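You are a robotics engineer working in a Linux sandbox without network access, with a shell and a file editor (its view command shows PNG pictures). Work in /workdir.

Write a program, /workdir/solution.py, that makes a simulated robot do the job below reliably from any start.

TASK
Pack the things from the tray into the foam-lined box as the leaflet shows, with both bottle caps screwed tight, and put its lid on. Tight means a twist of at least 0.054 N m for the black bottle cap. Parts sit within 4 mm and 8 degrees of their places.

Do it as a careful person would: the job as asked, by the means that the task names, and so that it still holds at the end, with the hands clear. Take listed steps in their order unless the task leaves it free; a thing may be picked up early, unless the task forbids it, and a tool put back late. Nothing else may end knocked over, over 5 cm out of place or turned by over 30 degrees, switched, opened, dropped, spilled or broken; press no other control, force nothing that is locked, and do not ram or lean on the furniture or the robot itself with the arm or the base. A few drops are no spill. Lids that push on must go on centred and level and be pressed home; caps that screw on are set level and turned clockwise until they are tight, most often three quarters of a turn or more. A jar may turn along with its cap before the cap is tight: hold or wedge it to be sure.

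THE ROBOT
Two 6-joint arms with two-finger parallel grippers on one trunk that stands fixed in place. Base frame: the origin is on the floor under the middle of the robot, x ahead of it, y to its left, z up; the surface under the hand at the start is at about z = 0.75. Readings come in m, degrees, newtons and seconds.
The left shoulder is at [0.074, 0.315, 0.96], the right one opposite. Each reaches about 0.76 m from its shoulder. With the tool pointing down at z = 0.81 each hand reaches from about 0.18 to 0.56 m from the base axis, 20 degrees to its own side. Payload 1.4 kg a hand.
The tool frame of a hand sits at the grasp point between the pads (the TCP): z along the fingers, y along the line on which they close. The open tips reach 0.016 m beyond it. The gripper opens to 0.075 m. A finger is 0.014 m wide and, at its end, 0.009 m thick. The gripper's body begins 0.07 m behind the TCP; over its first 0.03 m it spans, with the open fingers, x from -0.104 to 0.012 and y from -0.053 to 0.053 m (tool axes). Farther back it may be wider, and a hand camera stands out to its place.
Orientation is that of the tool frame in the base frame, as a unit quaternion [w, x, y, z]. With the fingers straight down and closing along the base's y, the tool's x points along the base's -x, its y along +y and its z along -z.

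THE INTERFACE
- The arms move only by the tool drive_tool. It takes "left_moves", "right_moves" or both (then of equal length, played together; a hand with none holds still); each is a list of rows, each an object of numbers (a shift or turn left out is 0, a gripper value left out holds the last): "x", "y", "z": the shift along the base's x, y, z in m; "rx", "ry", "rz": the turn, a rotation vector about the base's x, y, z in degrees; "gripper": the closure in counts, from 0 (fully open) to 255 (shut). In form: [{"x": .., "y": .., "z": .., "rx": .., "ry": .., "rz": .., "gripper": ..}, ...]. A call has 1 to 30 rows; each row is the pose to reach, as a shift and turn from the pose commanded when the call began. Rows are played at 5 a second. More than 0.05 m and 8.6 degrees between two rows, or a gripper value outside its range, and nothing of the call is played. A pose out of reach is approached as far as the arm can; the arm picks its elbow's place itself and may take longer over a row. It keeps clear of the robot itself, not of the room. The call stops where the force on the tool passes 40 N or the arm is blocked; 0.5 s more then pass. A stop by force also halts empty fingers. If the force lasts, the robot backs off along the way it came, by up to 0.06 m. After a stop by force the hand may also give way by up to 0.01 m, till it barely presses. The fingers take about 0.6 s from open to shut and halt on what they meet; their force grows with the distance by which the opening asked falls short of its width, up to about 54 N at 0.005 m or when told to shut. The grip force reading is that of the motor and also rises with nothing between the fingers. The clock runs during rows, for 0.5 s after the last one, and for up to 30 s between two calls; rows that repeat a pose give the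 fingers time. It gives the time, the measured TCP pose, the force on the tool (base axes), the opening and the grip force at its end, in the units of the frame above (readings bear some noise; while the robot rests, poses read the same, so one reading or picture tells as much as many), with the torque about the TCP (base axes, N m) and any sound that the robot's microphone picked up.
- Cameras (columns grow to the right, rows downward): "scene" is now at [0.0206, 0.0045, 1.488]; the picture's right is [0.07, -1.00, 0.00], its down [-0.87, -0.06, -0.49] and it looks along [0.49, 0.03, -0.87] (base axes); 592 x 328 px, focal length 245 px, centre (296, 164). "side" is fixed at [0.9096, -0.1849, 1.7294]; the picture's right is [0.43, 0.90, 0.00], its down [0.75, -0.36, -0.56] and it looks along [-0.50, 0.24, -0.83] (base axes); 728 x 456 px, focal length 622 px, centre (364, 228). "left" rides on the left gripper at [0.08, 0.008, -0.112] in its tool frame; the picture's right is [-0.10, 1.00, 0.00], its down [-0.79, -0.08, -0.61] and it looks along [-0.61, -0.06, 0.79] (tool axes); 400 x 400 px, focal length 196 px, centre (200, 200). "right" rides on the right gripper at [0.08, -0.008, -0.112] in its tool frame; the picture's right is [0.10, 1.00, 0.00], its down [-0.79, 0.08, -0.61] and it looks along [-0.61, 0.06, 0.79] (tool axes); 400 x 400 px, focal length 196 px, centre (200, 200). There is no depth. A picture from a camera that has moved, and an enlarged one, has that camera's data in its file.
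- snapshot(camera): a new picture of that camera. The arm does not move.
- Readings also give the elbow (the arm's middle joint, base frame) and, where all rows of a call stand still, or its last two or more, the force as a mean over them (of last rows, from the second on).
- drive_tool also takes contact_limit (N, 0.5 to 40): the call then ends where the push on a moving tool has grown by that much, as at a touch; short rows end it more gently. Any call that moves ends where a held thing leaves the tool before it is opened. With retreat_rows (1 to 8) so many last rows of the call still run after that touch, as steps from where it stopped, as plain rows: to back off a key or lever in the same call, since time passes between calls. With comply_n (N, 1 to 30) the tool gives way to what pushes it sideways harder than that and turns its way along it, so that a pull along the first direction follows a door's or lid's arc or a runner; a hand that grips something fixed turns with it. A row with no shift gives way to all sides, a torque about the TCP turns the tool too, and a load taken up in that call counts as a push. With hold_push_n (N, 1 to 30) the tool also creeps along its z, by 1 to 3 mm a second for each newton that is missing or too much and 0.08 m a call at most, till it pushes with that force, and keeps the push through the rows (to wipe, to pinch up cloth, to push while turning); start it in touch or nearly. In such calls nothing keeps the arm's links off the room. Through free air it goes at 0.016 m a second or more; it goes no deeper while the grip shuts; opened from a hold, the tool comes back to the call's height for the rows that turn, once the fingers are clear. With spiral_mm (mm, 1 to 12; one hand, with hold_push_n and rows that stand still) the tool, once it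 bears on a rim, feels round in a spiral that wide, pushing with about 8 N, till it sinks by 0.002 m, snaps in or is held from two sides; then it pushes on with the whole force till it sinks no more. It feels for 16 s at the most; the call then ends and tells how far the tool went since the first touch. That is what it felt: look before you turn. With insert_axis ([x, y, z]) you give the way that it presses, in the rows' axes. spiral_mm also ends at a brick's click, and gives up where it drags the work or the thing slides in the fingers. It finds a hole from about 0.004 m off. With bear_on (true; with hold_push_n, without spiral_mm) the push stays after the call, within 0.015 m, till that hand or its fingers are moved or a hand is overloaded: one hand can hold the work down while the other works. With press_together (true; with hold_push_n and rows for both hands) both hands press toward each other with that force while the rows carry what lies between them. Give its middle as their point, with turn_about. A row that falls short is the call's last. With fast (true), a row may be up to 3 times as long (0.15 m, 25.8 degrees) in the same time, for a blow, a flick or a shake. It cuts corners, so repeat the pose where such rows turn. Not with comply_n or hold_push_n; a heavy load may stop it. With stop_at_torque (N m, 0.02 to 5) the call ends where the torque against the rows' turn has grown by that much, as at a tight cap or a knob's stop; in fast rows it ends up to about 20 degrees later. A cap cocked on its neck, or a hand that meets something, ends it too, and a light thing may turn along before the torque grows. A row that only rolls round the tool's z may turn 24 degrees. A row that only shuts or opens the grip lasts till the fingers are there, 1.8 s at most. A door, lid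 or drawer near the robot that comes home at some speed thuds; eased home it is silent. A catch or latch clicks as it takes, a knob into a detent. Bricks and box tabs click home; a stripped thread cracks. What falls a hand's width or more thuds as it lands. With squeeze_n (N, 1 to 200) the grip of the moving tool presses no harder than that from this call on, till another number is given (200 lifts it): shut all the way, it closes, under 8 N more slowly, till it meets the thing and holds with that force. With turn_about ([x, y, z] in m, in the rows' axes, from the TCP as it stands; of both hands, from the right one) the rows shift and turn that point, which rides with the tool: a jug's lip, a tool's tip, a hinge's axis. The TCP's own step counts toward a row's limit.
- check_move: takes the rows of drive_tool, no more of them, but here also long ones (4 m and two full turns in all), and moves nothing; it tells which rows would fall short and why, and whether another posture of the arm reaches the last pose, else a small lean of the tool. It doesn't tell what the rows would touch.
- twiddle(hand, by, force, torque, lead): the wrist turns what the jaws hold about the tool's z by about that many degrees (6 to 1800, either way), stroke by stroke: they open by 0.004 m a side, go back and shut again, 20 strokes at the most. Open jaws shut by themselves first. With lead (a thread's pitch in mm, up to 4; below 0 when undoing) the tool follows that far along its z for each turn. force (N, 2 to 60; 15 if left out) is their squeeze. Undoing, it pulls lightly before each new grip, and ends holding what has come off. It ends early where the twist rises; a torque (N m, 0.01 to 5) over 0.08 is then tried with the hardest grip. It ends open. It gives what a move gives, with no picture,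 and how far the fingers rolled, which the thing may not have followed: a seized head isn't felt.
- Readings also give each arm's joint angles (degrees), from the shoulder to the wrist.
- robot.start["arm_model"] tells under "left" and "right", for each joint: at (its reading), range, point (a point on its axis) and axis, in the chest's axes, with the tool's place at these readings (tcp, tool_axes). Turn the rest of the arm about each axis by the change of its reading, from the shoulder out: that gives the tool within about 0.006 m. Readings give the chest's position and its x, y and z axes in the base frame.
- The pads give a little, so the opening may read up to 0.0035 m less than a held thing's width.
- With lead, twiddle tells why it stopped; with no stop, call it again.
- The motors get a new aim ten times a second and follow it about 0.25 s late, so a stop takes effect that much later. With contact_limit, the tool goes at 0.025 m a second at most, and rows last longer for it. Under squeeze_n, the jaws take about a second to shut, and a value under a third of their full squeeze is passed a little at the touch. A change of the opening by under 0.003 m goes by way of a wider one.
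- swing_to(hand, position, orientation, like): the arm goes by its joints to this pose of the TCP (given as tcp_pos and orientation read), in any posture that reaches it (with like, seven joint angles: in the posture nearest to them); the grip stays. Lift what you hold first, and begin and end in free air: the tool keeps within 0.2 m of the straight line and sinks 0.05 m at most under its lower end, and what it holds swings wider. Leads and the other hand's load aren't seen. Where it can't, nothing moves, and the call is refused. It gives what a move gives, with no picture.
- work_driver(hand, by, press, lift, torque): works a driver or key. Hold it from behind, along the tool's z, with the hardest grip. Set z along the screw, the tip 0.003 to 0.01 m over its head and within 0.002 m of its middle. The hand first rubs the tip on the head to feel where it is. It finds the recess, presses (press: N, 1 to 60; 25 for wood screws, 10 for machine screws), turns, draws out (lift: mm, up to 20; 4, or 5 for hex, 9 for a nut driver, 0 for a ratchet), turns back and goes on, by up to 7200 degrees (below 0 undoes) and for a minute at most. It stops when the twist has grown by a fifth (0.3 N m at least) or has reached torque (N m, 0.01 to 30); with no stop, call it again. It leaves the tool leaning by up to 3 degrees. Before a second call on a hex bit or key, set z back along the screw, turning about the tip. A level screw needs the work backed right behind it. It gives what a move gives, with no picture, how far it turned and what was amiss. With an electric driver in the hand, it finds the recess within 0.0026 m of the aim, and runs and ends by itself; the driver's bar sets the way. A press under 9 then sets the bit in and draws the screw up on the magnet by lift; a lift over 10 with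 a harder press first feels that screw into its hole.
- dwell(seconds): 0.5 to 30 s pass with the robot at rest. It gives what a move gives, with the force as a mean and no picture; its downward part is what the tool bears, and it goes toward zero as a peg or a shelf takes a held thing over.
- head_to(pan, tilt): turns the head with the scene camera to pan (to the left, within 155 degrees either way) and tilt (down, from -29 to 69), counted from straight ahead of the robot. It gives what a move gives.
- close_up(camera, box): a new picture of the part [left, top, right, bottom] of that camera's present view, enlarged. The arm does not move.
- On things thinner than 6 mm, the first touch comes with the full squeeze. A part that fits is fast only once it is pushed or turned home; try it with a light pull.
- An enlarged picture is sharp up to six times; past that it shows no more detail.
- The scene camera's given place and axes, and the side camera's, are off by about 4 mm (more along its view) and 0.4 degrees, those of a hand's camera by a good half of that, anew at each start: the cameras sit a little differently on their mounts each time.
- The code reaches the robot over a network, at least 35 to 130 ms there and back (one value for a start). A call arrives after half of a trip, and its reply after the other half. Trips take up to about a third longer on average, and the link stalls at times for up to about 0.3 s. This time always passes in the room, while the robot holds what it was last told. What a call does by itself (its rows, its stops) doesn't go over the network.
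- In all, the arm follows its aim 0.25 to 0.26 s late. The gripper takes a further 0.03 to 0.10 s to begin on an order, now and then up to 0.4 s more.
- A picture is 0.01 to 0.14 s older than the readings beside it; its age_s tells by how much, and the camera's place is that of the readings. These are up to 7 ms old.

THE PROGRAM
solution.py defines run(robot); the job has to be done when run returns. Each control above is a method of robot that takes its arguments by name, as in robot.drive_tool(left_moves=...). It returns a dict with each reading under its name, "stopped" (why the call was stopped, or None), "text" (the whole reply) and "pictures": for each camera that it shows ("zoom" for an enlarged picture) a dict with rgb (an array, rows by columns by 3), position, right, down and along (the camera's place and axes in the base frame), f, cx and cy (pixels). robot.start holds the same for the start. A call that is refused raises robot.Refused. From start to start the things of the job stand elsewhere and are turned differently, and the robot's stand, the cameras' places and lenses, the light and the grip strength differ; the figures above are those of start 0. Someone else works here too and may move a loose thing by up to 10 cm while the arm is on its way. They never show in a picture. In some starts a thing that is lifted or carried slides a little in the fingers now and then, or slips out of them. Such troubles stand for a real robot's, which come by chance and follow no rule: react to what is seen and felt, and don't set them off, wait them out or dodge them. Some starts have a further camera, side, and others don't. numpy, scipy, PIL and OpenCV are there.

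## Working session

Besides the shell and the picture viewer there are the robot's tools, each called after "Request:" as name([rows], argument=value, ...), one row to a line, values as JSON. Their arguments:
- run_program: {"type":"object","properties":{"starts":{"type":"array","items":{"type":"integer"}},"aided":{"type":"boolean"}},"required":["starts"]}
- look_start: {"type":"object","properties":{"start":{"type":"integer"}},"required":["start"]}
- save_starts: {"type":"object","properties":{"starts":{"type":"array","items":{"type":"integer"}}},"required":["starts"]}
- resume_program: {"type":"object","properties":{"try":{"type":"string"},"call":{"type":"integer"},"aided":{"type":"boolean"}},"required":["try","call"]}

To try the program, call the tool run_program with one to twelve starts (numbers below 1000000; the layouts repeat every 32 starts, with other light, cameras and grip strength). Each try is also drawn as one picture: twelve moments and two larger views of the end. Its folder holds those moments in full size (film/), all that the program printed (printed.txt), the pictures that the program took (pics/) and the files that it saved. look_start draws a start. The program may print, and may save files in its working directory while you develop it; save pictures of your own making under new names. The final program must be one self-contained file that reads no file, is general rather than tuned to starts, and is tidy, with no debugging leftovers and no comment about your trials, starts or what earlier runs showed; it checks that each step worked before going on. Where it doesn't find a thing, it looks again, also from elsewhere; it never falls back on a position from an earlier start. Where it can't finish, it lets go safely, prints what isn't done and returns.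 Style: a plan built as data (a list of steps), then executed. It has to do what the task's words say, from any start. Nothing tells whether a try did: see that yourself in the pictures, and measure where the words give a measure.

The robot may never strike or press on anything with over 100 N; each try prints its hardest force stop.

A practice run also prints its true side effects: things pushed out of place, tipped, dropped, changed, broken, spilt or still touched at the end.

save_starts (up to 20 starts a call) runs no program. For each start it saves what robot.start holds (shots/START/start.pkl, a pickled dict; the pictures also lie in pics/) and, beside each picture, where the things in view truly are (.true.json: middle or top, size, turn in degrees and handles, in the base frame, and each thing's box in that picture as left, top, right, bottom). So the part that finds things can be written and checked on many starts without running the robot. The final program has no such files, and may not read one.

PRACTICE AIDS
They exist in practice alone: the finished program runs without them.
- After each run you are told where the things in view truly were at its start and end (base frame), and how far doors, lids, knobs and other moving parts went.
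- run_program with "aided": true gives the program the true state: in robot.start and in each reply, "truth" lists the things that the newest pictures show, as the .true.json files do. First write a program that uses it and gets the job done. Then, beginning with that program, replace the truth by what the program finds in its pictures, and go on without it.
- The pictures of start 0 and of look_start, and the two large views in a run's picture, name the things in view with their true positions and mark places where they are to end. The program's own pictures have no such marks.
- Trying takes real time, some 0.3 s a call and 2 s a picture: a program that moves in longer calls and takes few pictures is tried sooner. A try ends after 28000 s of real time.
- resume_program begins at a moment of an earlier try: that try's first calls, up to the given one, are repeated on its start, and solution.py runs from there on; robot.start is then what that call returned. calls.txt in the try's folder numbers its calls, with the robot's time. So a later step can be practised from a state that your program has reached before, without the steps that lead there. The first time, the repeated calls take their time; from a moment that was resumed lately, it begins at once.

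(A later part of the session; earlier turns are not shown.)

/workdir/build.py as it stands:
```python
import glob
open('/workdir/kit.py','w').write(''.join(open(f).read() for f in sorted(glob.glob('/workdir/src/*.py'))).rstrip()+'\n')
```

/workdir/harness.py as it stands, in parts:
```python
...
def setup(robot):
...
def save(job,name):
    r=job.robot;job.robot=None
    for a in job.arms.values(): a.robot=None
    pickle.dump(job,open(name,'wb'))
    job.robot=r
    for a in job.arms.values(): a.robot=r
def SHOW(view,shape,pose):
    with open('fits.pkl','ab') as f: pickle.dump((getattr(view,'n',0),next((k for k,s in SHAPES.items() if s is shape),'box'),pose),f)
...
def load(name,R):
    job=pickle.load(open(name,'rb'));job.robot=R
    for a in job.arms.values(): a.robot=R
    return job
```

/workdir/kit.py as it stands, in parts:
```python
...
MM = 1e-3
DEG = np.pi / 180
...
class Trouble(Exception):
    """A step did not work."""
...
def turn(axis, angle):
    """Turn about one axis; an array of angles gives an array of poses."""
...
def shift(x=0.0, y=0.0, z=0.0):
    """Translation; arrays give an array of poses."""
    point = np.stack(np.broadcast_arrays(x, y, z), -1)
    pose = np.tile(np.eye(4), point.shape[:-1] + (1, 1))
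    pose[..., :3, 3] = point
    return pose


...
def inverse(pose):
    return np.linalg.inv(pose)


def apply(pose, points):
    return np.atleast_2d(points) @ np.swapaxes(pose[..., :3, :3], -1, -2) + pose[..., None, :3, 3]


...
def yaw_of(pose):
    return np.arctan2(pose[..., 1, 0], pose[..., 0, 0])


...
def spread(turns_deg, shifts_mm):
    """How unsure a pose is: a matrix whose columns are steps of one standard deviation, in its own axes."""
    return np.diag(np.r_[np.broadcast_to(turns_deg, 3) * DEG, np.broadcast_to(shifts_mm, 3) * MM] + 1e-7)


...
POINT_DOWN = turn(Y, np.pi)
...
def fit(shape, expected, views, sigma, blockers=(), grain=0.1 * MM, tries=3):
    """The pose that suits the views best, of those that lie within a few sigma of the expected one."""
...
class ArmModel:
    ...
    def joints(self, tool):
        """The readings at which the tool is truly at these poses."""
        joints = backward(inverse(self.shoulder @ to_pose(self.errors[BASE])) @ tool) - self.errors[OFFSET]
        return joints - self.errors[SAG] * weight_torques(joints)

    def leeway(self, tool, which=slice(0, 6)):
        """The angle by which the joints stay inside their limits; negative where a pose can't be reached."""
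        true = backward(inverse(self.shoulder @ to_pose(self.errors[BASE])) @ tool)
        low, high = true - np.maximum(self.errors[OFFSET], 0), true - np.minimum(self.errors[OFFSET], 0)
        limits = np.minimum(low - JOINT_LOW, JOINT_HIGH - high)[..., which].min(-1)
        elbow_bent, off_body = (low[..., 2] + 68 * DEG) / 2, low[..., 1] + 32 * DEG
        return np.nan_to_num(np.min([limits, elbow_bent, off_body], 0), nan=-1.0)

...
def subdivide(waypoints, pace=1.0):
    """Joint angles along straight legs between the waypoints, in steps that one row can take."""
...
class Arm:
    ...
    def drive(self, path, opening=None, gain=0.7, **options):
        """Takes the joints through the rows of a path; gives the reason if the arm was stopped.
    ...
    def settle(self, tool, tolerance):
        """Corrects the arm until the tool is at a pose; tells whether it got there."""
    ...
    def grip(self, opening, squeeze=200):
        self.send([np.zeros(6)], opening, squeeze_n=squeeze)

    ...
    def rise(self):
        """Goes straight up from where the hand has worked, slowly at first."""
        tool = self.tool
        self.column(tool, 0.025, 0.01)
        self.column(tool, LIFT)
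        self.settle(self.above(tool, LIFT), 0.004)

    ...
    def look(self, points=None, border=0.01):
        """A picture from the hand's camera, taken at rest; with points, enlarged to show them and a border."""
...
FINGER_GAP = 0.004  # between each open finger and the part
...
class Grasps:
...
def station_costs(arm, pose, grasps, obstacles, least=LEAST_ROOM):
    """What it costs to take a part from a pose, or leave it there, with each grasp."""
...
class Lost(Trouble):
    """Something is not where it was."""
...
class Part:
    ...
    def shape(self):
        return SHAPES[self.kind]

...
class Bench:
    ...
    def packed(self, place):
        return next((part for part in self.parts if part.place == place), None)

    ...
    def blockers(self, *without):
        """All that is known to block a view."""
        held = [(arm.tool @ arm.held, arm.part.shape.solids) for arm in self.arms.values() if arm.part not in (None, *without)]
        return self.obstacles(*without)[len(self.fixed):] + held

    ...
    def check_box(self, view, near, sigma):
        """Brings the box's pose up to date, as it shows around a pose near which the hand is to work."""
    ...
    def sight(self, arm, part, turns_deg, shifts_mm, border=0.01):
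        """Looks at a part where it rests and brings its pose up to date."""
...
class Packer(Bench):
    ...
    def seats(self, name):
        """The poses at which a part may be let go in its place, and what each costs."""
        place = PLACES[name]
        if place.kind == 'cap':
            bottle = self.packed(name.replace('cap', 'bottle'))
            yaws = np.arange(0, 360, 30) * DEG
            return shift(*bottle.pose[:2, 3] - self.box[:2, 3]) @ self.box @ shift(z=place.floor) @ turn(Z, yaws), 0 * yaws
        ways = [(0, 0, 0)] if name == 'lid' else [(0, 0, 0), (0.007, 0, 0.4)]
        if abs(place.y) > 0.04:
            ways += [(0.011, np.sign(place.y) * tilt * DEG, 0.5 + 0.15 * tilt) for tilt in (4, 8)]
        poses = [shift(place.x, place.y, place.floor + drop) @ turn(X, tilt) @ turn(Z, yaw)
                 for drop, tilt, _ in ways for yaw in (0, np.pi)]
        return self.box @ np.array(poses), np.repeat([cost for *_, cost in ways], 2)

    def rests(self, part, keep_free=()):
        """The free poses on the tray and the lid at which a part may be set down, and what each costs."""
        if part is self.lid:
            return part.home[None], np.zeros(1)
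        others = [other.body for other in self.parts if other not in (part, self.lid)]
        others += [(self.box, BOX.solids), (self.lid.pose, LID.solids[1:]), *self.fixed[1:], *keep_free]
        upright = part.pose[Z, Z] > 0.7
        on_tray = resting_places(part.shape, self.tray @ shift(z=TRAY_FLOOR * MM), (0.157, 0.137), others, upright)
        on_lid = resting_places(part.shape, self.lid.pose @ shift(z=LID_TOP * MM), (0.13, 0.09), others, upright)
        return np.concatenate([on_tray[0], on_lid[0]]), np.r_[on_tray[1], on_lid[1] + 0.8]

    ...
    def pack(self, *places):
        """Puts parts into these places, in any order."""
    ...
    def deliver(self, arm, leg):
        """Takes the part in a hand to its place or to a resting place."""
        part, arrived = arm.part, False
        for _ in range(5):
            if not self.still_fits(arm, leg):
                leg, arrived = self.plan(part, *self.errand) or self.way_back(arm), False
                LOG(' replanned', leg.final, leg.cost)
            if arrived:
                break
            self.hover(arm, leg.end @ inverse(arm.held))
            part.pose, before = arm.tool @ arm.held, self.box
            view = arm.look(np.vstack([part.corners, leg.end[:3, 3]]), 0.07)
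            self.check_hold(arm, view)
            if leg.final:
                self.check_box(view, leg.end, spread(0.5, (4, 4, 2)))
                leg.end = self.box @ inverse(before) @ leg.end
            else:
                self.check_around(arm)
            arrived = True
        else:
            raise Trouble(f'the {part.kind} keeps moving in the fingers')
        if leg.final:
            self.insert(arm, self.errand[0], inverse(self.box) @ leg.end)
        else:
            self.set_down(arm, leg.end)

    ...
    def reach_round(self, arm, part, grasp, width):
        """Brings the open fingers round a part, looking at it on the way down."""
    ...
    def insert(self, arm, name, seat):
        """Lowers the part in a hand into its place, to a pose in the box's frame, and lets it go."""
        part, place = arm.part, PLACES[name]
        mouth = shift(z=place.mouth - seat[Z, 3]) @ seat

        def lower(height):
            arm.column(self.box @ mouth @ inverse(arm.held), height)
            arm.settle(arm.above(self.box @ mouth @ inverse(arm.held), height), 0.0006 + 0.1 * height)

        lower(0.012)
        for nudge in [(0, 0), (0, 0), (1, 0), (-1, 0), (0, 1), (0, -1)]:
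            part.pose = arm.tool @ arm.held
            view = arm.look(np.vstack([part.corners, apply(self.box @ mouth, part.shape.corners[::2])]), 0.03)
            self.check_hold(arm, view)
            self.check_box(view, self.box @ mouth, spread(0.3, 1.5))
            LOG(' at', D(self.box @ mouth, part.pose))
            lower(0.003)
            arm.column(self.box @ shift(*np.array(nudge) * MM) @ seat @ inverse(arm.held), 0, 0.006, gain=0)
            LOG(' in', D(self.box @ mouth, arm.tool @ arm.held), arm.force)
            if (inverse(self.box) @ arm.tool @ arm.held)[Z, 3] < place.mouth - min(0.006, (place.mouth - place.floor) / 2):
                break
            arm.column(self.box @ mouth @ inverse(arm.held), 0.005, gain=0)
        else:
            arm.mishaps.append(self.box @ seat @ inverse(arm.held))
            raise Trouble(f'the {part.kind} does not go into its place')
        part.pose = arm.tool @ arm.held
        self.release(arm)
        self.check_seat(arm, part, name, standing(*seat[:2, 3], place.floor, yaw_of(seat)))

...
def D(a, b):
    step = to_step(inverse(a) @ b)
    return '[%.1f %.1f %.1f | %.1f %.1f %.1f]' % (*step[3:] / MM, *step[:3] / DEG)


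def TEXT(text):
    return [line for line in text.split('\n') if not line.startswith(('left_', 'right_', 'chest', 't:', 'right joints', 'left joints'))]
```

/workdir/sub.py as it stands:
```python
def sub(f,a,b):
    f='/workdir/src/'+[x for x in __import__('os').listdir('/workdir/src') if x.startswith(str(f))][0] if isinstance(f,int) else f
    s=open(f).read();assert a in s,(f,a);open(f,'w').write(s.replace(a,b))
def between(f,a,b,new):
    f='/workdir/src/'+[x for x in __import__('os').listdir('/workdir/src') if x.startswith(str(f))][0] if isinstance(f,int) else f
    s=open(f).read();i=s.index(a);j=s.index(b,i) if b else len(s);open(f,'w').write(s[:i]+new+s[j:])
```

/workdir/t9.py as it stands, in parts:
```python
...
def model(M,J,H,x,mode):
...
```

```bash
cd /workdir; cat > src/80_run.py <<'EOF'
# ---------------------------------------------------------------- caps, lid and recovery

PITCH = 0.0025
TIGHT_CAP_Z = 0.062     # of a tight cap's foot in the box's frame
TWIST = 0.07            # N m at which a stroke ends; the job asks for 0.054
CAP_WIDTH = 0.019       # leaves the open fingers a little less than the usual gap
STROKE_STEP = 6 * DEG


class Job(Packer):
    def stroke_for(self, cap):
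        """The arm that can turn a cap farthest at one go, and its grasps along that stroke, clockwise."""
        yaws = -np.arange(0, 2 * np.pi, STROKE_STEP)
        pose, obstacles = self.box @ shift(*(inverse(self.box) @ cap.pose)[:2, 3], TIGHT_CAP_Z), self.obstacles(*self.caps())
        strokes = []
        for arm, slant in itertools.product(self.arms.values(), np.array([0, 15, 30, -15, 45]) * DEG):
            tools = turn(Z, yaws) @ shift(z=0.0105) @ turn(Y, slant) @ shift(z=0.016) @ POINT_DOWN
            costs = station_costs(arm, pose, Grasps(tools, np.full(len(yaws), CAP_WIDTH), 0 * yaws), obstacles, 0.003)
            good = np.tile(np.isfinite(costs) & (arm.model.leeway(pose @ tools) > 5 * DEG), 2)
            for first in range(len(yaws)):
                length = np.argmin(good[first:])
                strokes.append((min(length * STROKE_STEP, 150 * DEG) - 2 * abs(slant) + 0.001 * length, length, arm,
                                np.roll(tools, -first, 0)[:length]))
        _, length, arm, tools = max(strokes, key=lambda stroke: stroke[0] - 9 * (stroke[1] < 7))
        if length < 7:
            raise Trouble('no hand can turn the cap')
        return arm, inverse(cap.pose) @ shift(z=cap.pose[Z, 3] - pose[Z, 3]) @ pose @ tools

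    def caps(self):
        return [part for part in self.parts if part.kind == 'cap' and part.place]

    def twist(self, arm, cap, stroke, squeeze):
        """Grips a cap and turns it along a stroke; gives the angle and whether the twist ended it."""
        arm.settle(cap.pose @ stroke[0], 0.001)
        arm.grip(0, squeeze)
        if arm.empty:
            raise Lost('the cap is not on its bottle')
        start, sink = arm.tool, 0.0015 + PITCH * np.arange(len(stroke)) * STROKE_STEP / (2 * np.pi)
        path = arm.model.joints(shift(z=-sink) @ cap.pose @ stroke)
        stopped = arm.drive(subdivide([arm.joints, *path[1:], path[-1]]), gain=0, stop_at_torque=TWIST)
        angle = (10 * DEG - yaw_of(arm.tool @ inverse(start))) % (2 * np.pi) - 10 * DEG
        LOG(' twist', round(angle / DEG), stopped, D(start, arm.tool), arm.torque, arm.force, arm.opening, TEXT(arm.text))
        if stopped:
            centre = shift(*cap.pose[:3, 3])
            back = centre @ turn(Z, 4 * DEG) @ inverse(centre) @ arm.tool
            arm.drive(subdivide([arm.joints, arm.model.joints(back)]), gain=0)
        arm.grip(CAP_WIDTH + 2 * FINGER_GAP)
        cap.pose[Z, 3] = max(cap.pose[Z, 3] - PITCH * angle / (2 * np.pi), self.box[Z, 3] + TIGHT_CAP_Z)
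        return angle, bool(stopped)

    def screw(self, name):
        cap = self.packed(name)
        arm, stroke = self.stroke_for(cap)
        LOG('screw', arm.side, len(stroke) * STROKE_STEP / DEG, np.arccos(-stroke[0][2, 2].clip(-1, 1)) / DEG)
        self.reach_round(arm, cap, stroke[0], CAP_WIDTH)
        turned, stalled = 0, False
        while turned < 6 * np.pi:
            angle, stopped = self.twist(arm, cap, stroke, 12 if turned < 4 * np.pi else 18)
            turned += angle
            if stalled and stopped and angle < 40 * DEG:
                break
            stalled = stopped
            back = stroke[:min(round(angle / STROKE_STEP), len(stroke) - 1) + 1][::-1]
            arm.drive(subdivide([arm.joints, *arm.model.joints(cap.pose @ back)]))
        arm.rise()
        view = arm.look(cap.corners, 0.06)
        self.check_box(view, cap.pose, spread((0.3, 0.3, 3), (3, 3, 1)))
        found = fit(cap.shape, cap.pose, [view], spread(2, (0.7, 0.7, 3)), self.blockers(cap))
        LOG(' screwed', round(turned / DEG), round(found.support, 2), D(cap.pose, found.pose), (inverse(self.box) @ found.pose)[:3, 3] / MM)
        SHOW(view, cap.shape, found.pose)


EOF
cat > e1.py <<'EOF'
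from sub import *
sub(75,'''                leg.end = self.box @ inverse(before) @ leg.end
''','''                leg.end = self.box @ inverse(before) @ leg.end
                if part.kind == 'cap':
                    bottle = self.bottle_for(self.errand[0])
                    self.sight(arm, bottle, (0.5, 0.5, 2), (0.8, 0.8, 0.4), 0.02)
                    leg.end[:2, 3] = apply(bottle.pose, (0, 0, bottle.shape.high[Z]))[0, :2]
''')
sub(75,'''            bottle = self.packed(name.replace('cap', 'bottle'))
            yaws = np.arange(0, 360, 30) * DEG
            return shift(*bottle.pose[:2, 3] - self.box[:2, 3]) @ self.box @ shift(z=place.floor) @ turn(Z, yaws), 0 * yaws
''','''            yaws = np.arange(0, 360, 30) * DEG
            return self.box @ shift(place.x, place.y, place.floor) @ turn(Z, yaws), 0 * yaws
''')
sub(75,'''    def rests(self''','''    def bottle_for(self, cap):
        return self.packed(cap.replace('cap', 'bottle'))

    def rests(self''')
sub(75,"for nudge in [(0, 0), (0, 0), (1, 0), (-1, 0), (0, 1), (0, -1)]:","for nudge in [(0, 0), (0, 0), (0, 0), (1, 0), (-1, 0), (0, 1), (0, -1), (0, 0)]:")
EOF
python e1.py; python build.py; cat > solution.py <<'EOF'
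import sys
sys.path.insert(0,'/workdir')
from harness import *
def run(robot):
    R,LOG=setup(robot)
    try:
        job=load('/workdir/runs/017_start64/job1.pkl',R);R.tag='cap'
        for c in ('teal cap','brown cap'):
            job.pack(c);job.screw(c)
        save(job,'job2.pkl');LOG('saved',2)
    except Exception:
        LOG(traceback.format_exc()[-700:])
EOF
```

```text
(no output)
```

Request:
resume_program(try="017_start64", call=129)

```text
start 64: the program ran to its end; ended at 375 s after 83 calls; force stops 0; side effects: none; picture: runs/022_start64/film.png
truly, at the start (base frame, m): foam-lined travel box middle [0.38, 0.036, 0.795], turned -90.0 degrees; brown bath oil bottle middle [0.295, 0.238, 0.785], turned 89.0 degrees; teal mouthwash bottle middle [0.342, 0.413, 0.785], turned 140.0 degrees; blue travel battery middle [0.573, 0.435, 0.787], turned -90.0 degrees; blue travel battery middle [0.573, 0.295, 0.787], turned -90.0 degrees; pink soap carton middle [0.524, 0.235, 0.782], turned -162.0 degrees; black travel adaptor middle [0.499, 0.549, 0.781], turned 159.0 degrees; white mat heater middle [0.652, 0.357, 0.786], turned -157.0 degrees; orange cube charger middle [0.445, 0.33, 0.782], turned -90.0 degrees; white cable reel middle [0.505, 0.36, 0.784], turned -24.0 degrees; red cable reel middle [0.401, 0.465, 0.784], turned -5.0 degrees; white shower gel tube middle [0.354, 0.253, 0.792], turned -157.0 degrees; green hand cream tube middle [0.531, 0.311, 0.792], turned -69.0 degrees; yellow plaster carton middle [0.33, 0.315, 0.779], turned -179.0 degrees; purple cotton bud carton middle [0.489, 0.447, 0.79], turned -107.0 degrees; beige thread carton middle [0.392, 0.378, 0.777], turned -1.0 degrees
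truly, at the end (base frame, m): foam-lined travel box middle [0.38, 0.036, 0.795], turned -90.0 degrees; brown bath oil bottle middle [0.325, 0.055, 0.791], turned -91.0 degrees; teal mouthwash bottle middle [0.326, 0.018, 0.791], turned 90.0 degrees; blue travel battery middle [0.573, 0.435, 0.787], turned -90.0 degrees; blue travel battery middle [0.573, 0.295, 0.787], turned -90.0 degrees; pink soap carton middle [0.524, 0.235, 0.782], turned -162.0 degrees; black travel adaptor middle [0.499, 0.549, 0.781], turned 159.0 degrees; white mat heater middle [0.652, 0.357, 0.786], turned -157.0 degrees; orange cube charger middle [0.445, 0.33, 0.782], turned -90.0 degrees; white cable reel middle [0.505, 0.36, 0.784], turned -24.0 degrees; red cable reel middle [0.401, 0.465, 0.784], turned -5.0 degrees; white shower gel tube middle [0.354, 0.253, 0.792], turned -157.0 degrees; green hand cream tube middle [0.531, 0.311, 0.792], turned -69.0 degrees; yellow plaster carton middle [0.33, 0.315, 0.779], turned -179.0 degrees; purple cotton bud carton middle [0.489, 0.447, 0.79], turned -107.0 degrees; beige thread carton middle [0.392, 0.378, 0.777], turned -1.0 degrees
```

```bash
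cd /workdir; cat runs/022*/log.txt | cut -c1-250 | grep -v '\] *\(box\|hold\|around\|opening\|sight\|down\|grip\)'
```

```text
[0 0s 8c] cap teal cap left final cost 3.6 slant 0 tilt 0 [ 0.   0.  26.6] [-1.  0.  0.]
[17 258s 9c]  at [1.2 -0.3 13.3 | -0.1 -0.0 -0.2]
[22 263s 9c]  in [-0.2 -0.1 -6.3 | 0.2 0.0 -0.3] [ 0.   0.2 -0.3]
[26 267s 9c]  seated 0.8 0.8 [-0.1 -0.5 -0.7 | 0.2 -0.3 0.1] [-0.2 -0.6 -0.6 | 0.2 -0.2 -0.4]
[26 267s 9c] screw left 192.0 0.0
[35 287s 10c]  twist 186 None [-0.2 -0.8 1.5 | -0.1 0.7 -173.9] [-0.02 -0.07  0.  ] [ 0.6 -1.8  1.8] 0.0198 []
[41 306s 10c]  twist 186 None [0.3 -1.2 1.2 | -0.0 0.3 -174.1] [ 0.   -0.02  0.02] [ 1.  -1.5 -0.1] 0.0202 []
[52 331s 10c]  twist 185 None [-2.4 1.2 1.5 | 0.1 -0.3 -174.9] [0.01 0.01 0.12] [-0.5  0.3  0.3] 0.0199 []
[57 342s 10c]  twist 3 stopped in row 3 (left hand): the torque grew by the amount asked; the commanded pose is now the measured one [0.7 -1.7 -0.8 | -0.1 0.2 3.3] [ 0.   -0.02 -0.01] [ 0.7 -0.5  1.4] 0.0203 ['stopped in row 3 (left hand): the torque
[63 348s 10c]  twist 11 stopped in row 3 (left hand): the torque grew by the amount asked; the commanded pose is now the measured one [-0.3 -0.4 -0.1 | -0.2 0.1 10.7] [ 0.02 -0.01 -0.02] [0.3 0.1 1.1] 0.0201 ['stopped in row 3 (left hand): the torque
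[68 352s 10c]  screwed 571 0.79 [0.6 -0.7 0.9 | 1.5 0.9 0.1] [ 19.463 -54.422  62.896]
[68 352s 17c] battery None left rest cost 4.0 slant 0 tilt 0 [ 0.  0. 56.] [ 0. -1.  0.]
[83 375s 18c] Traceback (most recent call last):
  File "solution.py", line 9, in run
    job.pack(c);job.screw(c)
    ~~~~~~~~^^^
  File "/workdir/kit.py", line 1665, in pack
    self.pick(arm, part, leg)
    ~~~~~~~~~^^^^^^^^^^^^^^^^
  File "/workdir/kit.py", line 1736, in pick
    self.reach_round(arm, part, leg.grasp, leg.width)
    ~~~~~~~~~~~~~~~~^^^^^^^^^^^^^^^^^^^^^^^^^^^^^^^^^
  File "/workdir/kit.py", line 1733, in reach_round
    raise Trouble(f'the fingers did not get round the {part.kind}')
kit.Trouble: the fingers did not get round the battery
```

```bash
cd /workdir; ls; wc -l src/*.py; cat build.py harness.py
```

```text
__pycache__
aided.py
build.py
colours.pkl
dev.py
e1.py
fitted.pkl
harness.py
k0.py
kit.py
lib.py
mont.py
o1.txt
o2.txt
pics
pnp.pkl
rr.py
runs
sets.pkl
sf.py
shots
solution.py
src
src_v1
start0
sub.py
t1.py
t10.py
t11.py
t12.py
t13.py
t14.py
t15.py
t16.py
t17.py
t18.py
t19.py
t2.py
t20.py
t21.py
t22.py
t23.py
t24.py
t25.py
t26.py
t27.py
t3.py
t30.py
t31.py
t32.py
t33.py
t34.py
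t35.py
t4.py
t5.py
t6.py
t7.py
t8.py
t9.py
truth.py
v
v008.pkl
vis0.py
  161 src/10_geo.py
   99 src/20_shape.py
  102 src/30_cat.py
  228 src/40_see.py
   38 src/45_room.py
   83 src/50_arm.py
  199 src/55_move.py
  195 src/60_plan.py
  145 src/62_find.py
  305 src/70_job.py
  282 src/75_work.py
   72 src/80_run.py
   15 src/99_dev.py
 1924 total
import glob
open('/workdir/kit.py','w').write(''.join(open(f).read() for f in sorted(glob.glob('/workdir/src/*.py'))).rstrip()+'\n')
import sys,pickle,time,traceback,os
sys.path.insert(0,'/workdir')
os.environ.setdefault('OMP_NUM_THREADS','1');os.environ.setdefault('OPENBLAS_NUM_THREADS','1')
import numpy as np,cv2
cv2.setNumThreads(1)
import kit
from kit import *
np.set_printoptions(precision=3,suppress=True,linewidth=220)
class Rec:
    """Wraps the robot; appends every call and reply to rec.pkl (pictures stay in pics/)."""
    def __init__(s,robot):
        s._r=robot;s.start=robot.start;s.Refused=robot.Refused;s.n=0;s.t=0;s.last=robot.start
        with open('rec.pkl','wb') as f: pickle.dump((0,'start',{},strip(robot.start)),f)
    def __getattr__(s,name):
        if name.startswith('_'): raise AttributeError(name)
        def call(**k):
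            r=getattr(s._r,name)(**k);s.n+=1;s.t=r.get('t',s.t);s.last=r
            with open('rec.pkl','ab') as f: pickle.dump((s.n,name,k,strip(r)),f)
            return r
        return call
def strip(r):
    r=dict(r)
    if r.get('pictures'): r['pictures']={c:{k:v for k,v in p.items() if k!='rgb'} for c,p in r['pictures'].items()}
    return r
def setup(robot):
    R=Rec(robot);open('log.txt','w').close();open('views.pkl','wb').close()
    def LOG(*w):
        with open('log.txt','a') as f: print('[%d %.0fs %.0fc]'%(R.n,R.t,time.process_time()),*w,file=f)
    kit.LOG=LOG
    look=kit.Arm.look
    def logged(s,*a,**k):
        v=look(s,*a,**k);v.n=R.n
        with open('views.pkl','ab') as f: pickle.dump(dict(n=R.n,side=s.side,tag=getattr(R,'__dict__').get('tag'),pose=v.pose,tool=s.tool,opening=s.opening,joints=s.joints,f=v.focal,c=v.centre),f)
        return v
    kit.Arm.look=logged
    return R,LOG
def save(job,name):
    r=job.robot;job.robot=None
    for a in job.arms.values(): a.robot=None
    pickle.dump(job,open(name,'wb'))
    job.robot=r
    for a in job.arms.values(): a.robot=r
def SHOW(view,shape,pose):
    with open('fits.pkl','ab') as f: pickle.dump((getattr(view,'n',0),next((k for k,s in SHAPES.items() if s is shape),'box'),pose),f)
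kit.SHOW=SHOW
KIND={'brown bath':'brown bottle','teal mouth':'teal bottle','blue trave':'battery','pink soap ':'soap','black trav':'adaptor','white mat ':'heater','orange cub':'charger','white cabl':'white reel','red cable ':'red reel','white show':'white tube','green hand':'green tube','yellow pla':'plasters','purple cot':'cotton buds','beige thre':'thread'}
def truthparts(T):
    out=[]
    for t in T:
        k=KIND.get(t['name'][:10])
        if k is None: continue
        p=standing(*t['centre'][:2],t['foot_top_z'][0],t['yaw']*DEG)
        out.append(Part(k,p@postures(SHAPES[k])[1] if t['tilt']>45 else p))
    return out
def load(name,R):
    job=pickle.load(open(name,'rb'));job.robot=R
    for a in job.arms.values(): a.robot=R
    return job
```

```bash
cd /workdir; cat src/10_geo.py src/20_shape.py src/30_cat.py
```

```text
"""Packs the travel kit as its leaflet shows and closes the box.

The cameras find the box, the tray, the lid and every part by fitting shape models to
edges in the pictures. Each arm is first calibrated against the box. A planner picks
grasps, and resting places where a part has to change hands or be stood up.
Lengths are in metres and angles in radians, unless a name or a comment says otherwise.
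"""
import itertools
from collections import Counter
from dataclasses import dataclass
from functools import cache

import cv2
import numpy as np
from scipy.ndimage import maximum_filter
from scipy.spatial import ConvexHull
from scipy.spatial.transform import Rotation

MM = 1e-3
DEG = np.pi / 180
X, Y, Z = 0, 1, 2
TABLE_Z = 0.75


class Trouble(Exception):
    """A step did not work."""


# ---------------------------------------------------------------- poses (4 x 4 matrices)

def turn(axis, angle):
    """Turn about one axis; an array of angles gives an array of poses."""
    angle = np.asarray(angle, float)
    pose = np.zeros(angle.shape + (4, 4))
    i, j = (axis + 1) % 3, (axis + 2) % 3
    pose[..., axis, axis] = pose[..., 3, 3] = 1
    pose[..., i, i] = pose[..., j, j] = np.cos(angle)
    pose[..., j, i] = np.sin(angle)
    pose[..., i, j] = -np.sin(angle)
    return pose


def shift(x=0.0, y=0.0, z=0.0):
    """Translation; arrays give an array of poses."""
    point = np.stack(np.broadcast_arrays(x, y, z), -1)
    pose = np.tile(np.eye(4), point.shape[:-1] + (1, 1))
    pose[..., :3, 3] = point
    return pose


def to_pose(step):
    """Pose from a rotation vector and a translation."""
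    pose = shift(*step[3:])
    pose[:3, :3] = Rotation.from_rotvec(step[:3]).as_matrix()
    return pose


def to_step(pose):
    """Rotation vector and translation of a pose."""
    return np.concatenate([Rotation.from_matrix(pose[..., :3, :3]).as_rotvec(), pose[..., :3, 3]], -1)


def inverse(pose):
    return np.linalg.inv(pose)


def apply(pose, points):
    return np.atleast_2d(points) @ np.swapaxes(pose[..., :3, :3], -1, -2) + pose[..., None, :3, 3]


def standing(x, y, z, yaw):
    return shift(x, y, z) @ turn(Z, yaw)


def yaw_of(pose):
    return np.arctan2(pose[..., 1, 0], pose[..., 0, 0])


def gap(a, b):
    """Distance and angle between two poses."""
    step = to_step(inverse(a) @ b)
    return np.linalg.norm(step[3:]), np.linalg.norm(step[:3])


def blend(a, b, part):
    """The pose that lies the given part of the way from a to b."""
    return a @ to_pose(to_step(inverse(a) @ b) * part)


def unit(vectors):
    vectors = np.asarray(vectors, float)
    return vectors / np.maximum(np.linalg.norm(vectors, axis=-1, keepdims=True), 1e-12)


def spread(turns_deg, shifts_mm):
    """How unsure a pose is: a matrix whose columns are steps of one standard deviation, in its own axes."""
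    return np.diag(np.r_[np.broadcast_to(turns_deg, 3) * DEG, np.broadcast_to(shifts_mm, 3) * MM] + 1e-7)


def lever(pose):
    """Takes small steps from the axes of a pose into the axes in which that pose is given."""
    axes = pose[:3, :3]
    return np.block([[axes, np.zeros((3, 3))], [np.cross(pose[:3, 3], axes.T).T, axes]])


# ---------------------------------------------------------------- kinematics

SHOULDER = {'left': shift(0.06, 0.3, 0.96), 'right': shift(0.06, -0.3, 0.96)}
POINT_DOWN = turn(Y, np.pi)
JOINT_AXES = (Z, Y, Y, Y, X, Z)
LINKS = (shift(0.02), shift(z=0.264), shift(0.245, 0, 0.06), shift(z=-0.074), shift(),
         shift(-0.044, 0, -0.1663) @ POINT_DOWN)
JOINT_LOW = np.array([-148, -88, -88, -178, -88, -118]) * DEG
JOINT_HIGH = np.array([148, 118, 85, -2, 88, 118]) * DEG


def link_frames(joints):
    """The frame behind each joint and, last, the tool; all in the shoulder's frame."""
    frames, pose = [], np.eye(4)
    for i, (axis, link) in enumerate(zip(JOINT_AXES, LINKS)):
        frames.append(pose @ turn(axis, joints[..., i]))
        pose = frames[-1] @ link
    return frames + [pose]


def forward(joints):
    return link_frames(joints)[-1]


def backward(tool):
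    """Joint angles for tool poses in the shoulder's frame; NaN where out of reach."""
    hand = tool @ inverse(LINKS[5])
    wrist = hand[..., :3, 3]
    swing = np.arctan2(wrist[..., 1], wrist[..., 0])
    m = turn(Z, -swing) @ hand
    pitch = np.arctan2(m[..., 0, 2], m[..., 2, 2])
    out = np.hypot(wrist[..., 0], wrist[..., 1]) - 0.02 + 0.074 * np.sin(pitch)
    up = wrist[..., 2] + 0.074 * np.cos(pitch)
    upper, fore = 0.264, np.hypot(0.245, 0.06)
    cosine = (out ** 2 + up ** 2 - upper ** 2 - fore ** 2) / (2 * upper * fore)
    bend = np.where(abs(cosine) <= 1, np.arccos(np.clip(cosine, -1, 1)), np.nan)
    lift = np.arctan2(out, up) - np.arctan2(fore * np.sin(bend), upper + fore * np.cos(bend))
    elbow = bend - np.arctan2(0.245, 0.06)
    return np.stack([swing, lift, elbow, pitch - lift - elbow, -np.arcsin(np.clip(m[..., 1, 2], -1, 1)),
                     np.arctan2(m[..., 1, 0], m[..., 1, 1])], -1)


def weight_torques(joints):
    """Torque of the arm's own weight about each joint."""
    frames = link_frames(joints)
    at = [frame[..., :3, 3] for frame in frames]
    hand = (frames[6] @ [-0.04, 0, -0.09, 1])[..., :3]
    masses = [(1.3, (at[1] + at[2]) / 2), (1.0, (at[2] + at[3]) / 2), (0.4, (at[3] + at[4]) / 2), (0.35, at[4]),
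              (0.6, hand)]
    torques = []
    for i, axis in enumerate(JOINT_AXES):
        lever = sum(mass * (place - at[i]) for mass, place in masses[max(i - 1, 0):])
        torques.append((np.cross(lever, [0, 0, -9.81]) * frames[i][..., :3, axis]).sum(-1))
    return np.stack(torques, -1)


# ---------------------------------------------------------------- shapes (given in mm)

class Solid:
    """A convex body: the hull of some corners, grown by a rounding radius."""

    def __init__(self, corners, radius=0.0):
        self.corners = np.asarray(corners, float) * MM
        self.radius = radius * MM
        self.hull = ConvexHull(self.corners)
        self.planes = np.unique(self.hull.equations.round(6), axis=0)
        self.middle = (self.corners.min(0) + self.corners.max(0)) / 2
        self.half = np.ptp(self.corners, axis=0) / 2 + self.radius
        self.reach = np.linalg.norm(self.corners - self.middle, axis=1).max() + self.radius

    def edges(self):
        """Each edge as its two ends, the normals of its two faces and the radius."""
        faces, normals = self.hull.simplices, self.hull.equations[:, :3]
        for i, neighbours in enumerate(self.hull.neighbors):
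            for j in neighbours[neighbours > i]:
                if normals[i] @ normals[j] < 0.9999:
                    a, b = self.corners[np.intersect1d(faces[i], faces[j])]
                    yield a, b, normals[i], normals[j], self.radius

    def hides(self, points, eye, margin):
        """Which of the sight lines from the points to the eye pass through the body."""
        sight = eye - points
        depth = points @ self.planes[:, :3].T + self.planes[:, 3] - margin - self.radius * (1 if margin > 0 else 0.55)
        rate = sight @ self.planes[:, :3].T
        crossing = -depth / np.where(abs(rate) < 1e-12, 1e-12, rate)
        enter = np.where(rate <= -1e-12, crossing, 0).max(1)
        leave = np.where(rate > -1e-12, crossing, 1).min(1)
        return np.maximum(enter, 0) < np.minimum(leave, 1)


def block(width, depth, bottom, top, x=0.0, y=0.0, radius=0.0):
    return Solid([(x + i * (width / 2 - radius), y + j * (depth / 2 - radius), z)
                  for i in (-1, 1) for j in (-1, 1) for z in (bottom + radius, top - radius)], radius)


def oblong(width, depth, z, x=0.0, y=0.0):
    return [(x + i * width / 2, y + j * depth / 2, z) for i, j in ((-1, -1), (1, -1), (1, 1), (-1, 1))]


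def ring(diameter, z, x=0.0, y=0.0, sides=24):
    return [(x + diameter / 2 * np.cos(a), y + diameter / 2 * np.sin(a), z)
            for a in (np.arange(sides) + 0.5) * 2 * np.pi / sides]


def drum(diameter, bottom, top, radius=0.0):
    return Solid(ring(diameter - 2 * radius, bottom + radius) + ring(diameter - 2 * radius, top - radius), radius)


def outline(corners):
    """The edges of a closed line drawn on a flat face, anticlockwise as seen from outside."""
    corners = np.asarray(corners, float) * MM
    normal = unit(np.cross(corners[1] - corners[0], corners[2] - corners[1]))
    return [(a, b, normal, normal, 0.0) for a, b in zip(corners, np.roll(corners, -1, 0))]


def labels(width, bottom, top, depth):
    """The outlines of a label on the front face and of one on the back face."""
    return [edge for side in (-1, 1)
            for edge in outline([(-side * x, side * depth / 2, z)
                                 for x, z, _ in oblong(width, top - bottom, 0, y=(top + bottom) / 2)])]


class Shape:
    """The solids of a thing, with points along its marks and, if bare, along the solids' own edges."""

    def __init__(self, solids, marks=(), spacing=2.0, bare=True):
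        self.solids = solids
        rows = []
        for a, b, first, second, radius in [*marks, *(edge for solid in solids if bare for edge in solid.edges())]:
            length = np.linalg.norm(b - a)
            count = max(1, int(length / (spacing * MM)))
            for part in (np.arange(count) + 0.5) / count:
                rows.append(np.r_[a + part * (b - a), (b - a) / length, first, second, radius])
        rows = np.array(rows)
        self.points, self.along, self.first, self.second, self.radius = np.split(rows, [3, 6, 9, 12], 1)
        self.low = np.min([solid.corners.min(0) - solid.radius for solid in solids], 0)
        self.high = np.max([solid.corners.max(0) + solid.radius for solid in solids], 0)
        self.middle = (self.low + self.high) / 2
        self.size = self.high - self.low
        self.corners = np.array(list(itertools.product(*zip(self.low, self.high))))

    def contour(self, eye):
        """The edge points that face an eye (in the shape's frame), and which of them are on the outline."""
        sight = unit(eye - self.points)
        first, second = (self.first * sight).sum(1), (self.second * sight).sum(1)
        rim = (first > 0) != (second > 0)
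        bend = (self.first * self.second).sum(1)
        crease = (np.minimum(first, second) > 0.12) & ((bend < 0.7) | (bend > 0.9999))
        outward = self.first + self.second
        across = unit(np.cross(self.along, sight))
        across *= np.sign((across * outward).sum(1))[:, None]
        points = self.points + self.radius * np.where(rim[:, None], across, unit(outward))
        return points, np.flatnonzero(rim | crease), rim


# ---------------------------------------------------------------- the kit

FOAM_TOP, POCKET_FLOOR, BOX_TOP, TRAY_FLOOR, LID_TOP = 30, 10, 90, 4, 28
POCKETS = {  # middle and size in the box's frame; round ones have no depth
    'left battery': (-77, 61, 105, 25), 'soap': (0, 61, 36, 22), 'right battery': (77, 61, 105, 25),
    'adaptor': (-98, 5, 62, 32), 'heater': (-33, 5, 52, 29), 'charger': (15.5, 5, 29, 29),
    'white reel': (58, 5, 40, 20), 'red reel': (107, 5, 40, 20),
    'plasters': (-105, -55, 42, 20), 'white tube': (-58, -55, 24, 0), 'brown bottle': (-18, -55, 26, 26),
    'teal bottle': (18, -55, 26, 26), 'green tube': (56, -55, 24, 0), 'cotton buds': (90, -55, 20, 28),
    'thread': (119, -55, 22, 22)}


@dataclass(frozen=True)
class Place:
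    """Where a part goes in the box's frame, with the heights of its foot as it enters and once it is in."""
    kind: str
    x: float
    y: float
    mouth: float
    floor: float


PLACES = {name: Place(name.removeprefix('left ').removeprefix('right '), *np.array([x, y, FOAM_TOP, POCKET_FLOOR]) * MM)
          for name, (x, y, *_) in POCKETS.items()}
PLACES |= {f'{colour} cap': Place('cap', *np.array([*POCKETS[f'{colour} bottle'][:2], 73, 66]) * MM)
           for colour in ('teal', 'brown')}
PLACES['lid'] = Place('lid', 0, 0, BOX_TOP * MM, 65 * MM)


@cache
def box_shape(filled=(), spacing=4.0):
    edges = outline(oblong(276, 196, BOX_TOP)) + outline(oblong(270, 190, BOX_TOP))
    for name, (x, y, width, depth) in POCKETS.items():
        edges += outline(oblong(18, 8, FOAM_TOP + 0.3, x, y + (depth or width) / 2 + 7))
        if name not in filled:
            edges += outline(oblong(width, depth, FOAM_TOP, x, y) if depth else ring(width, FOAM_TOP, x, y, 16))
    walls = [block(276, 3, 0, BOX_TOP, y=y) for y in (-96.5, 96.5)]
    walls += [block(3, 196, 0, BOX_TOP, x=x) for x in (-136.5, 136.5)]
    return Shape(walls + [block(270, 190, 0, FOAM_TOP)], edges, spacing, bare=False)


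def rounded(width, depth, z, radius):
    return [(x + radius * np.cos(a), y + radius * np.sin(a), z)
            for k, (x, y, _) in enumerate(oblong(width - 2 * radius, depth - 2 * radius, z))
            for a in np.linspace(k - 2, k - 1, 4) * np.pi / 2]


TRAY = Shape([Solid(rounded(337, 297, 0, 14) + rounded(340, 300, 10, 14))], spacing=6)
TRAY_SOLIDS = [block(340, 300, 0, TRAY_FLOOR), *(block(340, 4, 0, 11, y=y) for y in (-148, 148)),
               *(block(4, 300, 0, 11, x=x) for x in (-168, 168))]
LID = Shape([block(285, 205, 0, LID_TOP), block(44, 14, 24, 46, radius=3)], outline(oblong(72, 26, 29)), 4)
BOX = Shape([block(276, 196, 0, BOX_TOP)])


def bottle():
    return Shape([block(24, 24, 0, 52, radius=3.8), drum(12.9, 51, 63, 0.7)],
                 outline(ring(8.8, 63)) + labels(16.2, 25.3, 45.6, 24))


def plug(width, depth, height, radius, marks=()):
    prongs = [block(1.4, 6.3, height - 1, height + 16, x=x) for x in (-6.4, 6.4)]
    return Shape([block(width, depth, 0, height, radius=radius)] + prongs, marks)


def reel():
    flanges = [block(38, 18, z, z + 5, radius=1.6) for z in (0, 49)]
    plugs = [block(13.6, 8, 52, 60, x=x, radius=1) for x in (-9, 9)]
    return Shape(flanges + [block(35, 15, 0, 54, radius=3)] + plugs)


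def tube():
    crimp = [(x * 1.5, y * 0.065, z) for x, y, z in ring(20, 76)]
    return Shape([drum(21.7, 0, 17), Solid(ring(21.7, 17) + crimp)])


def carton(width, depth, height):
    return Shape([block(width, depth, 0, height)])


SLITS = [edge for k in range(4) for edge in labels(28.4, 22.1 + 6.3 * k, 24.2 + 6.3 * k, 27)]
SHAPES = {
    'teal bottle': bottle(), 'brown bottle': bottle(), 'cap': Shape([drum(20.2, 0, 13), drum(20.8, 12.2, 18.2)]),
    'soap': carton(34, 20, 56), 'battery': Shape([block(103, 23, 0, 66, radius=2.3)], labels(66.4, 24.5, 61.2, 23)),
    'charger': plug(27, 27, 40, 2.6), 'heater': plug(50, 27, 56, 7, SLITS), 'adaptor': plug(60, 30, 46, 2.7),
    'red reel': reel(), 'white reel': reel(), 'green tube': tube(), 'white tube': tube(),
    'thread': carton(20, 20, 46), 'cotton buds': carton(18, 26, 72), 'plasters': carton(40, 18, 50), 'lid': LID}


WIDEST = 0.075


@cache
def hand_solids(opening_mm):
    """The fingers and the body of a hand, in the tool's frame."""
    steps = [(16.3, 4.7, -7, 9), (4.7, -10.5, -31.5, 11), (-10.5, -33, -50, 18.5), (-33, -48, -79, 23)]
    fingers = [block(8 - back, thick, upper, lower, (8 + back) / 2, side * (opening_mm + thick) / 2)
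               for lower, upper, back, thick in steps for side in (-1, 1)]
    roots = block(116, opening_mm + 48, -70, -48, x=-46)
    return fingers + [roots, block(116, 108, -105, -68, x=-46), block(70, 70, -200, -105, x=-44),
                      block(100, 40, -138, -108, x=50)]
```

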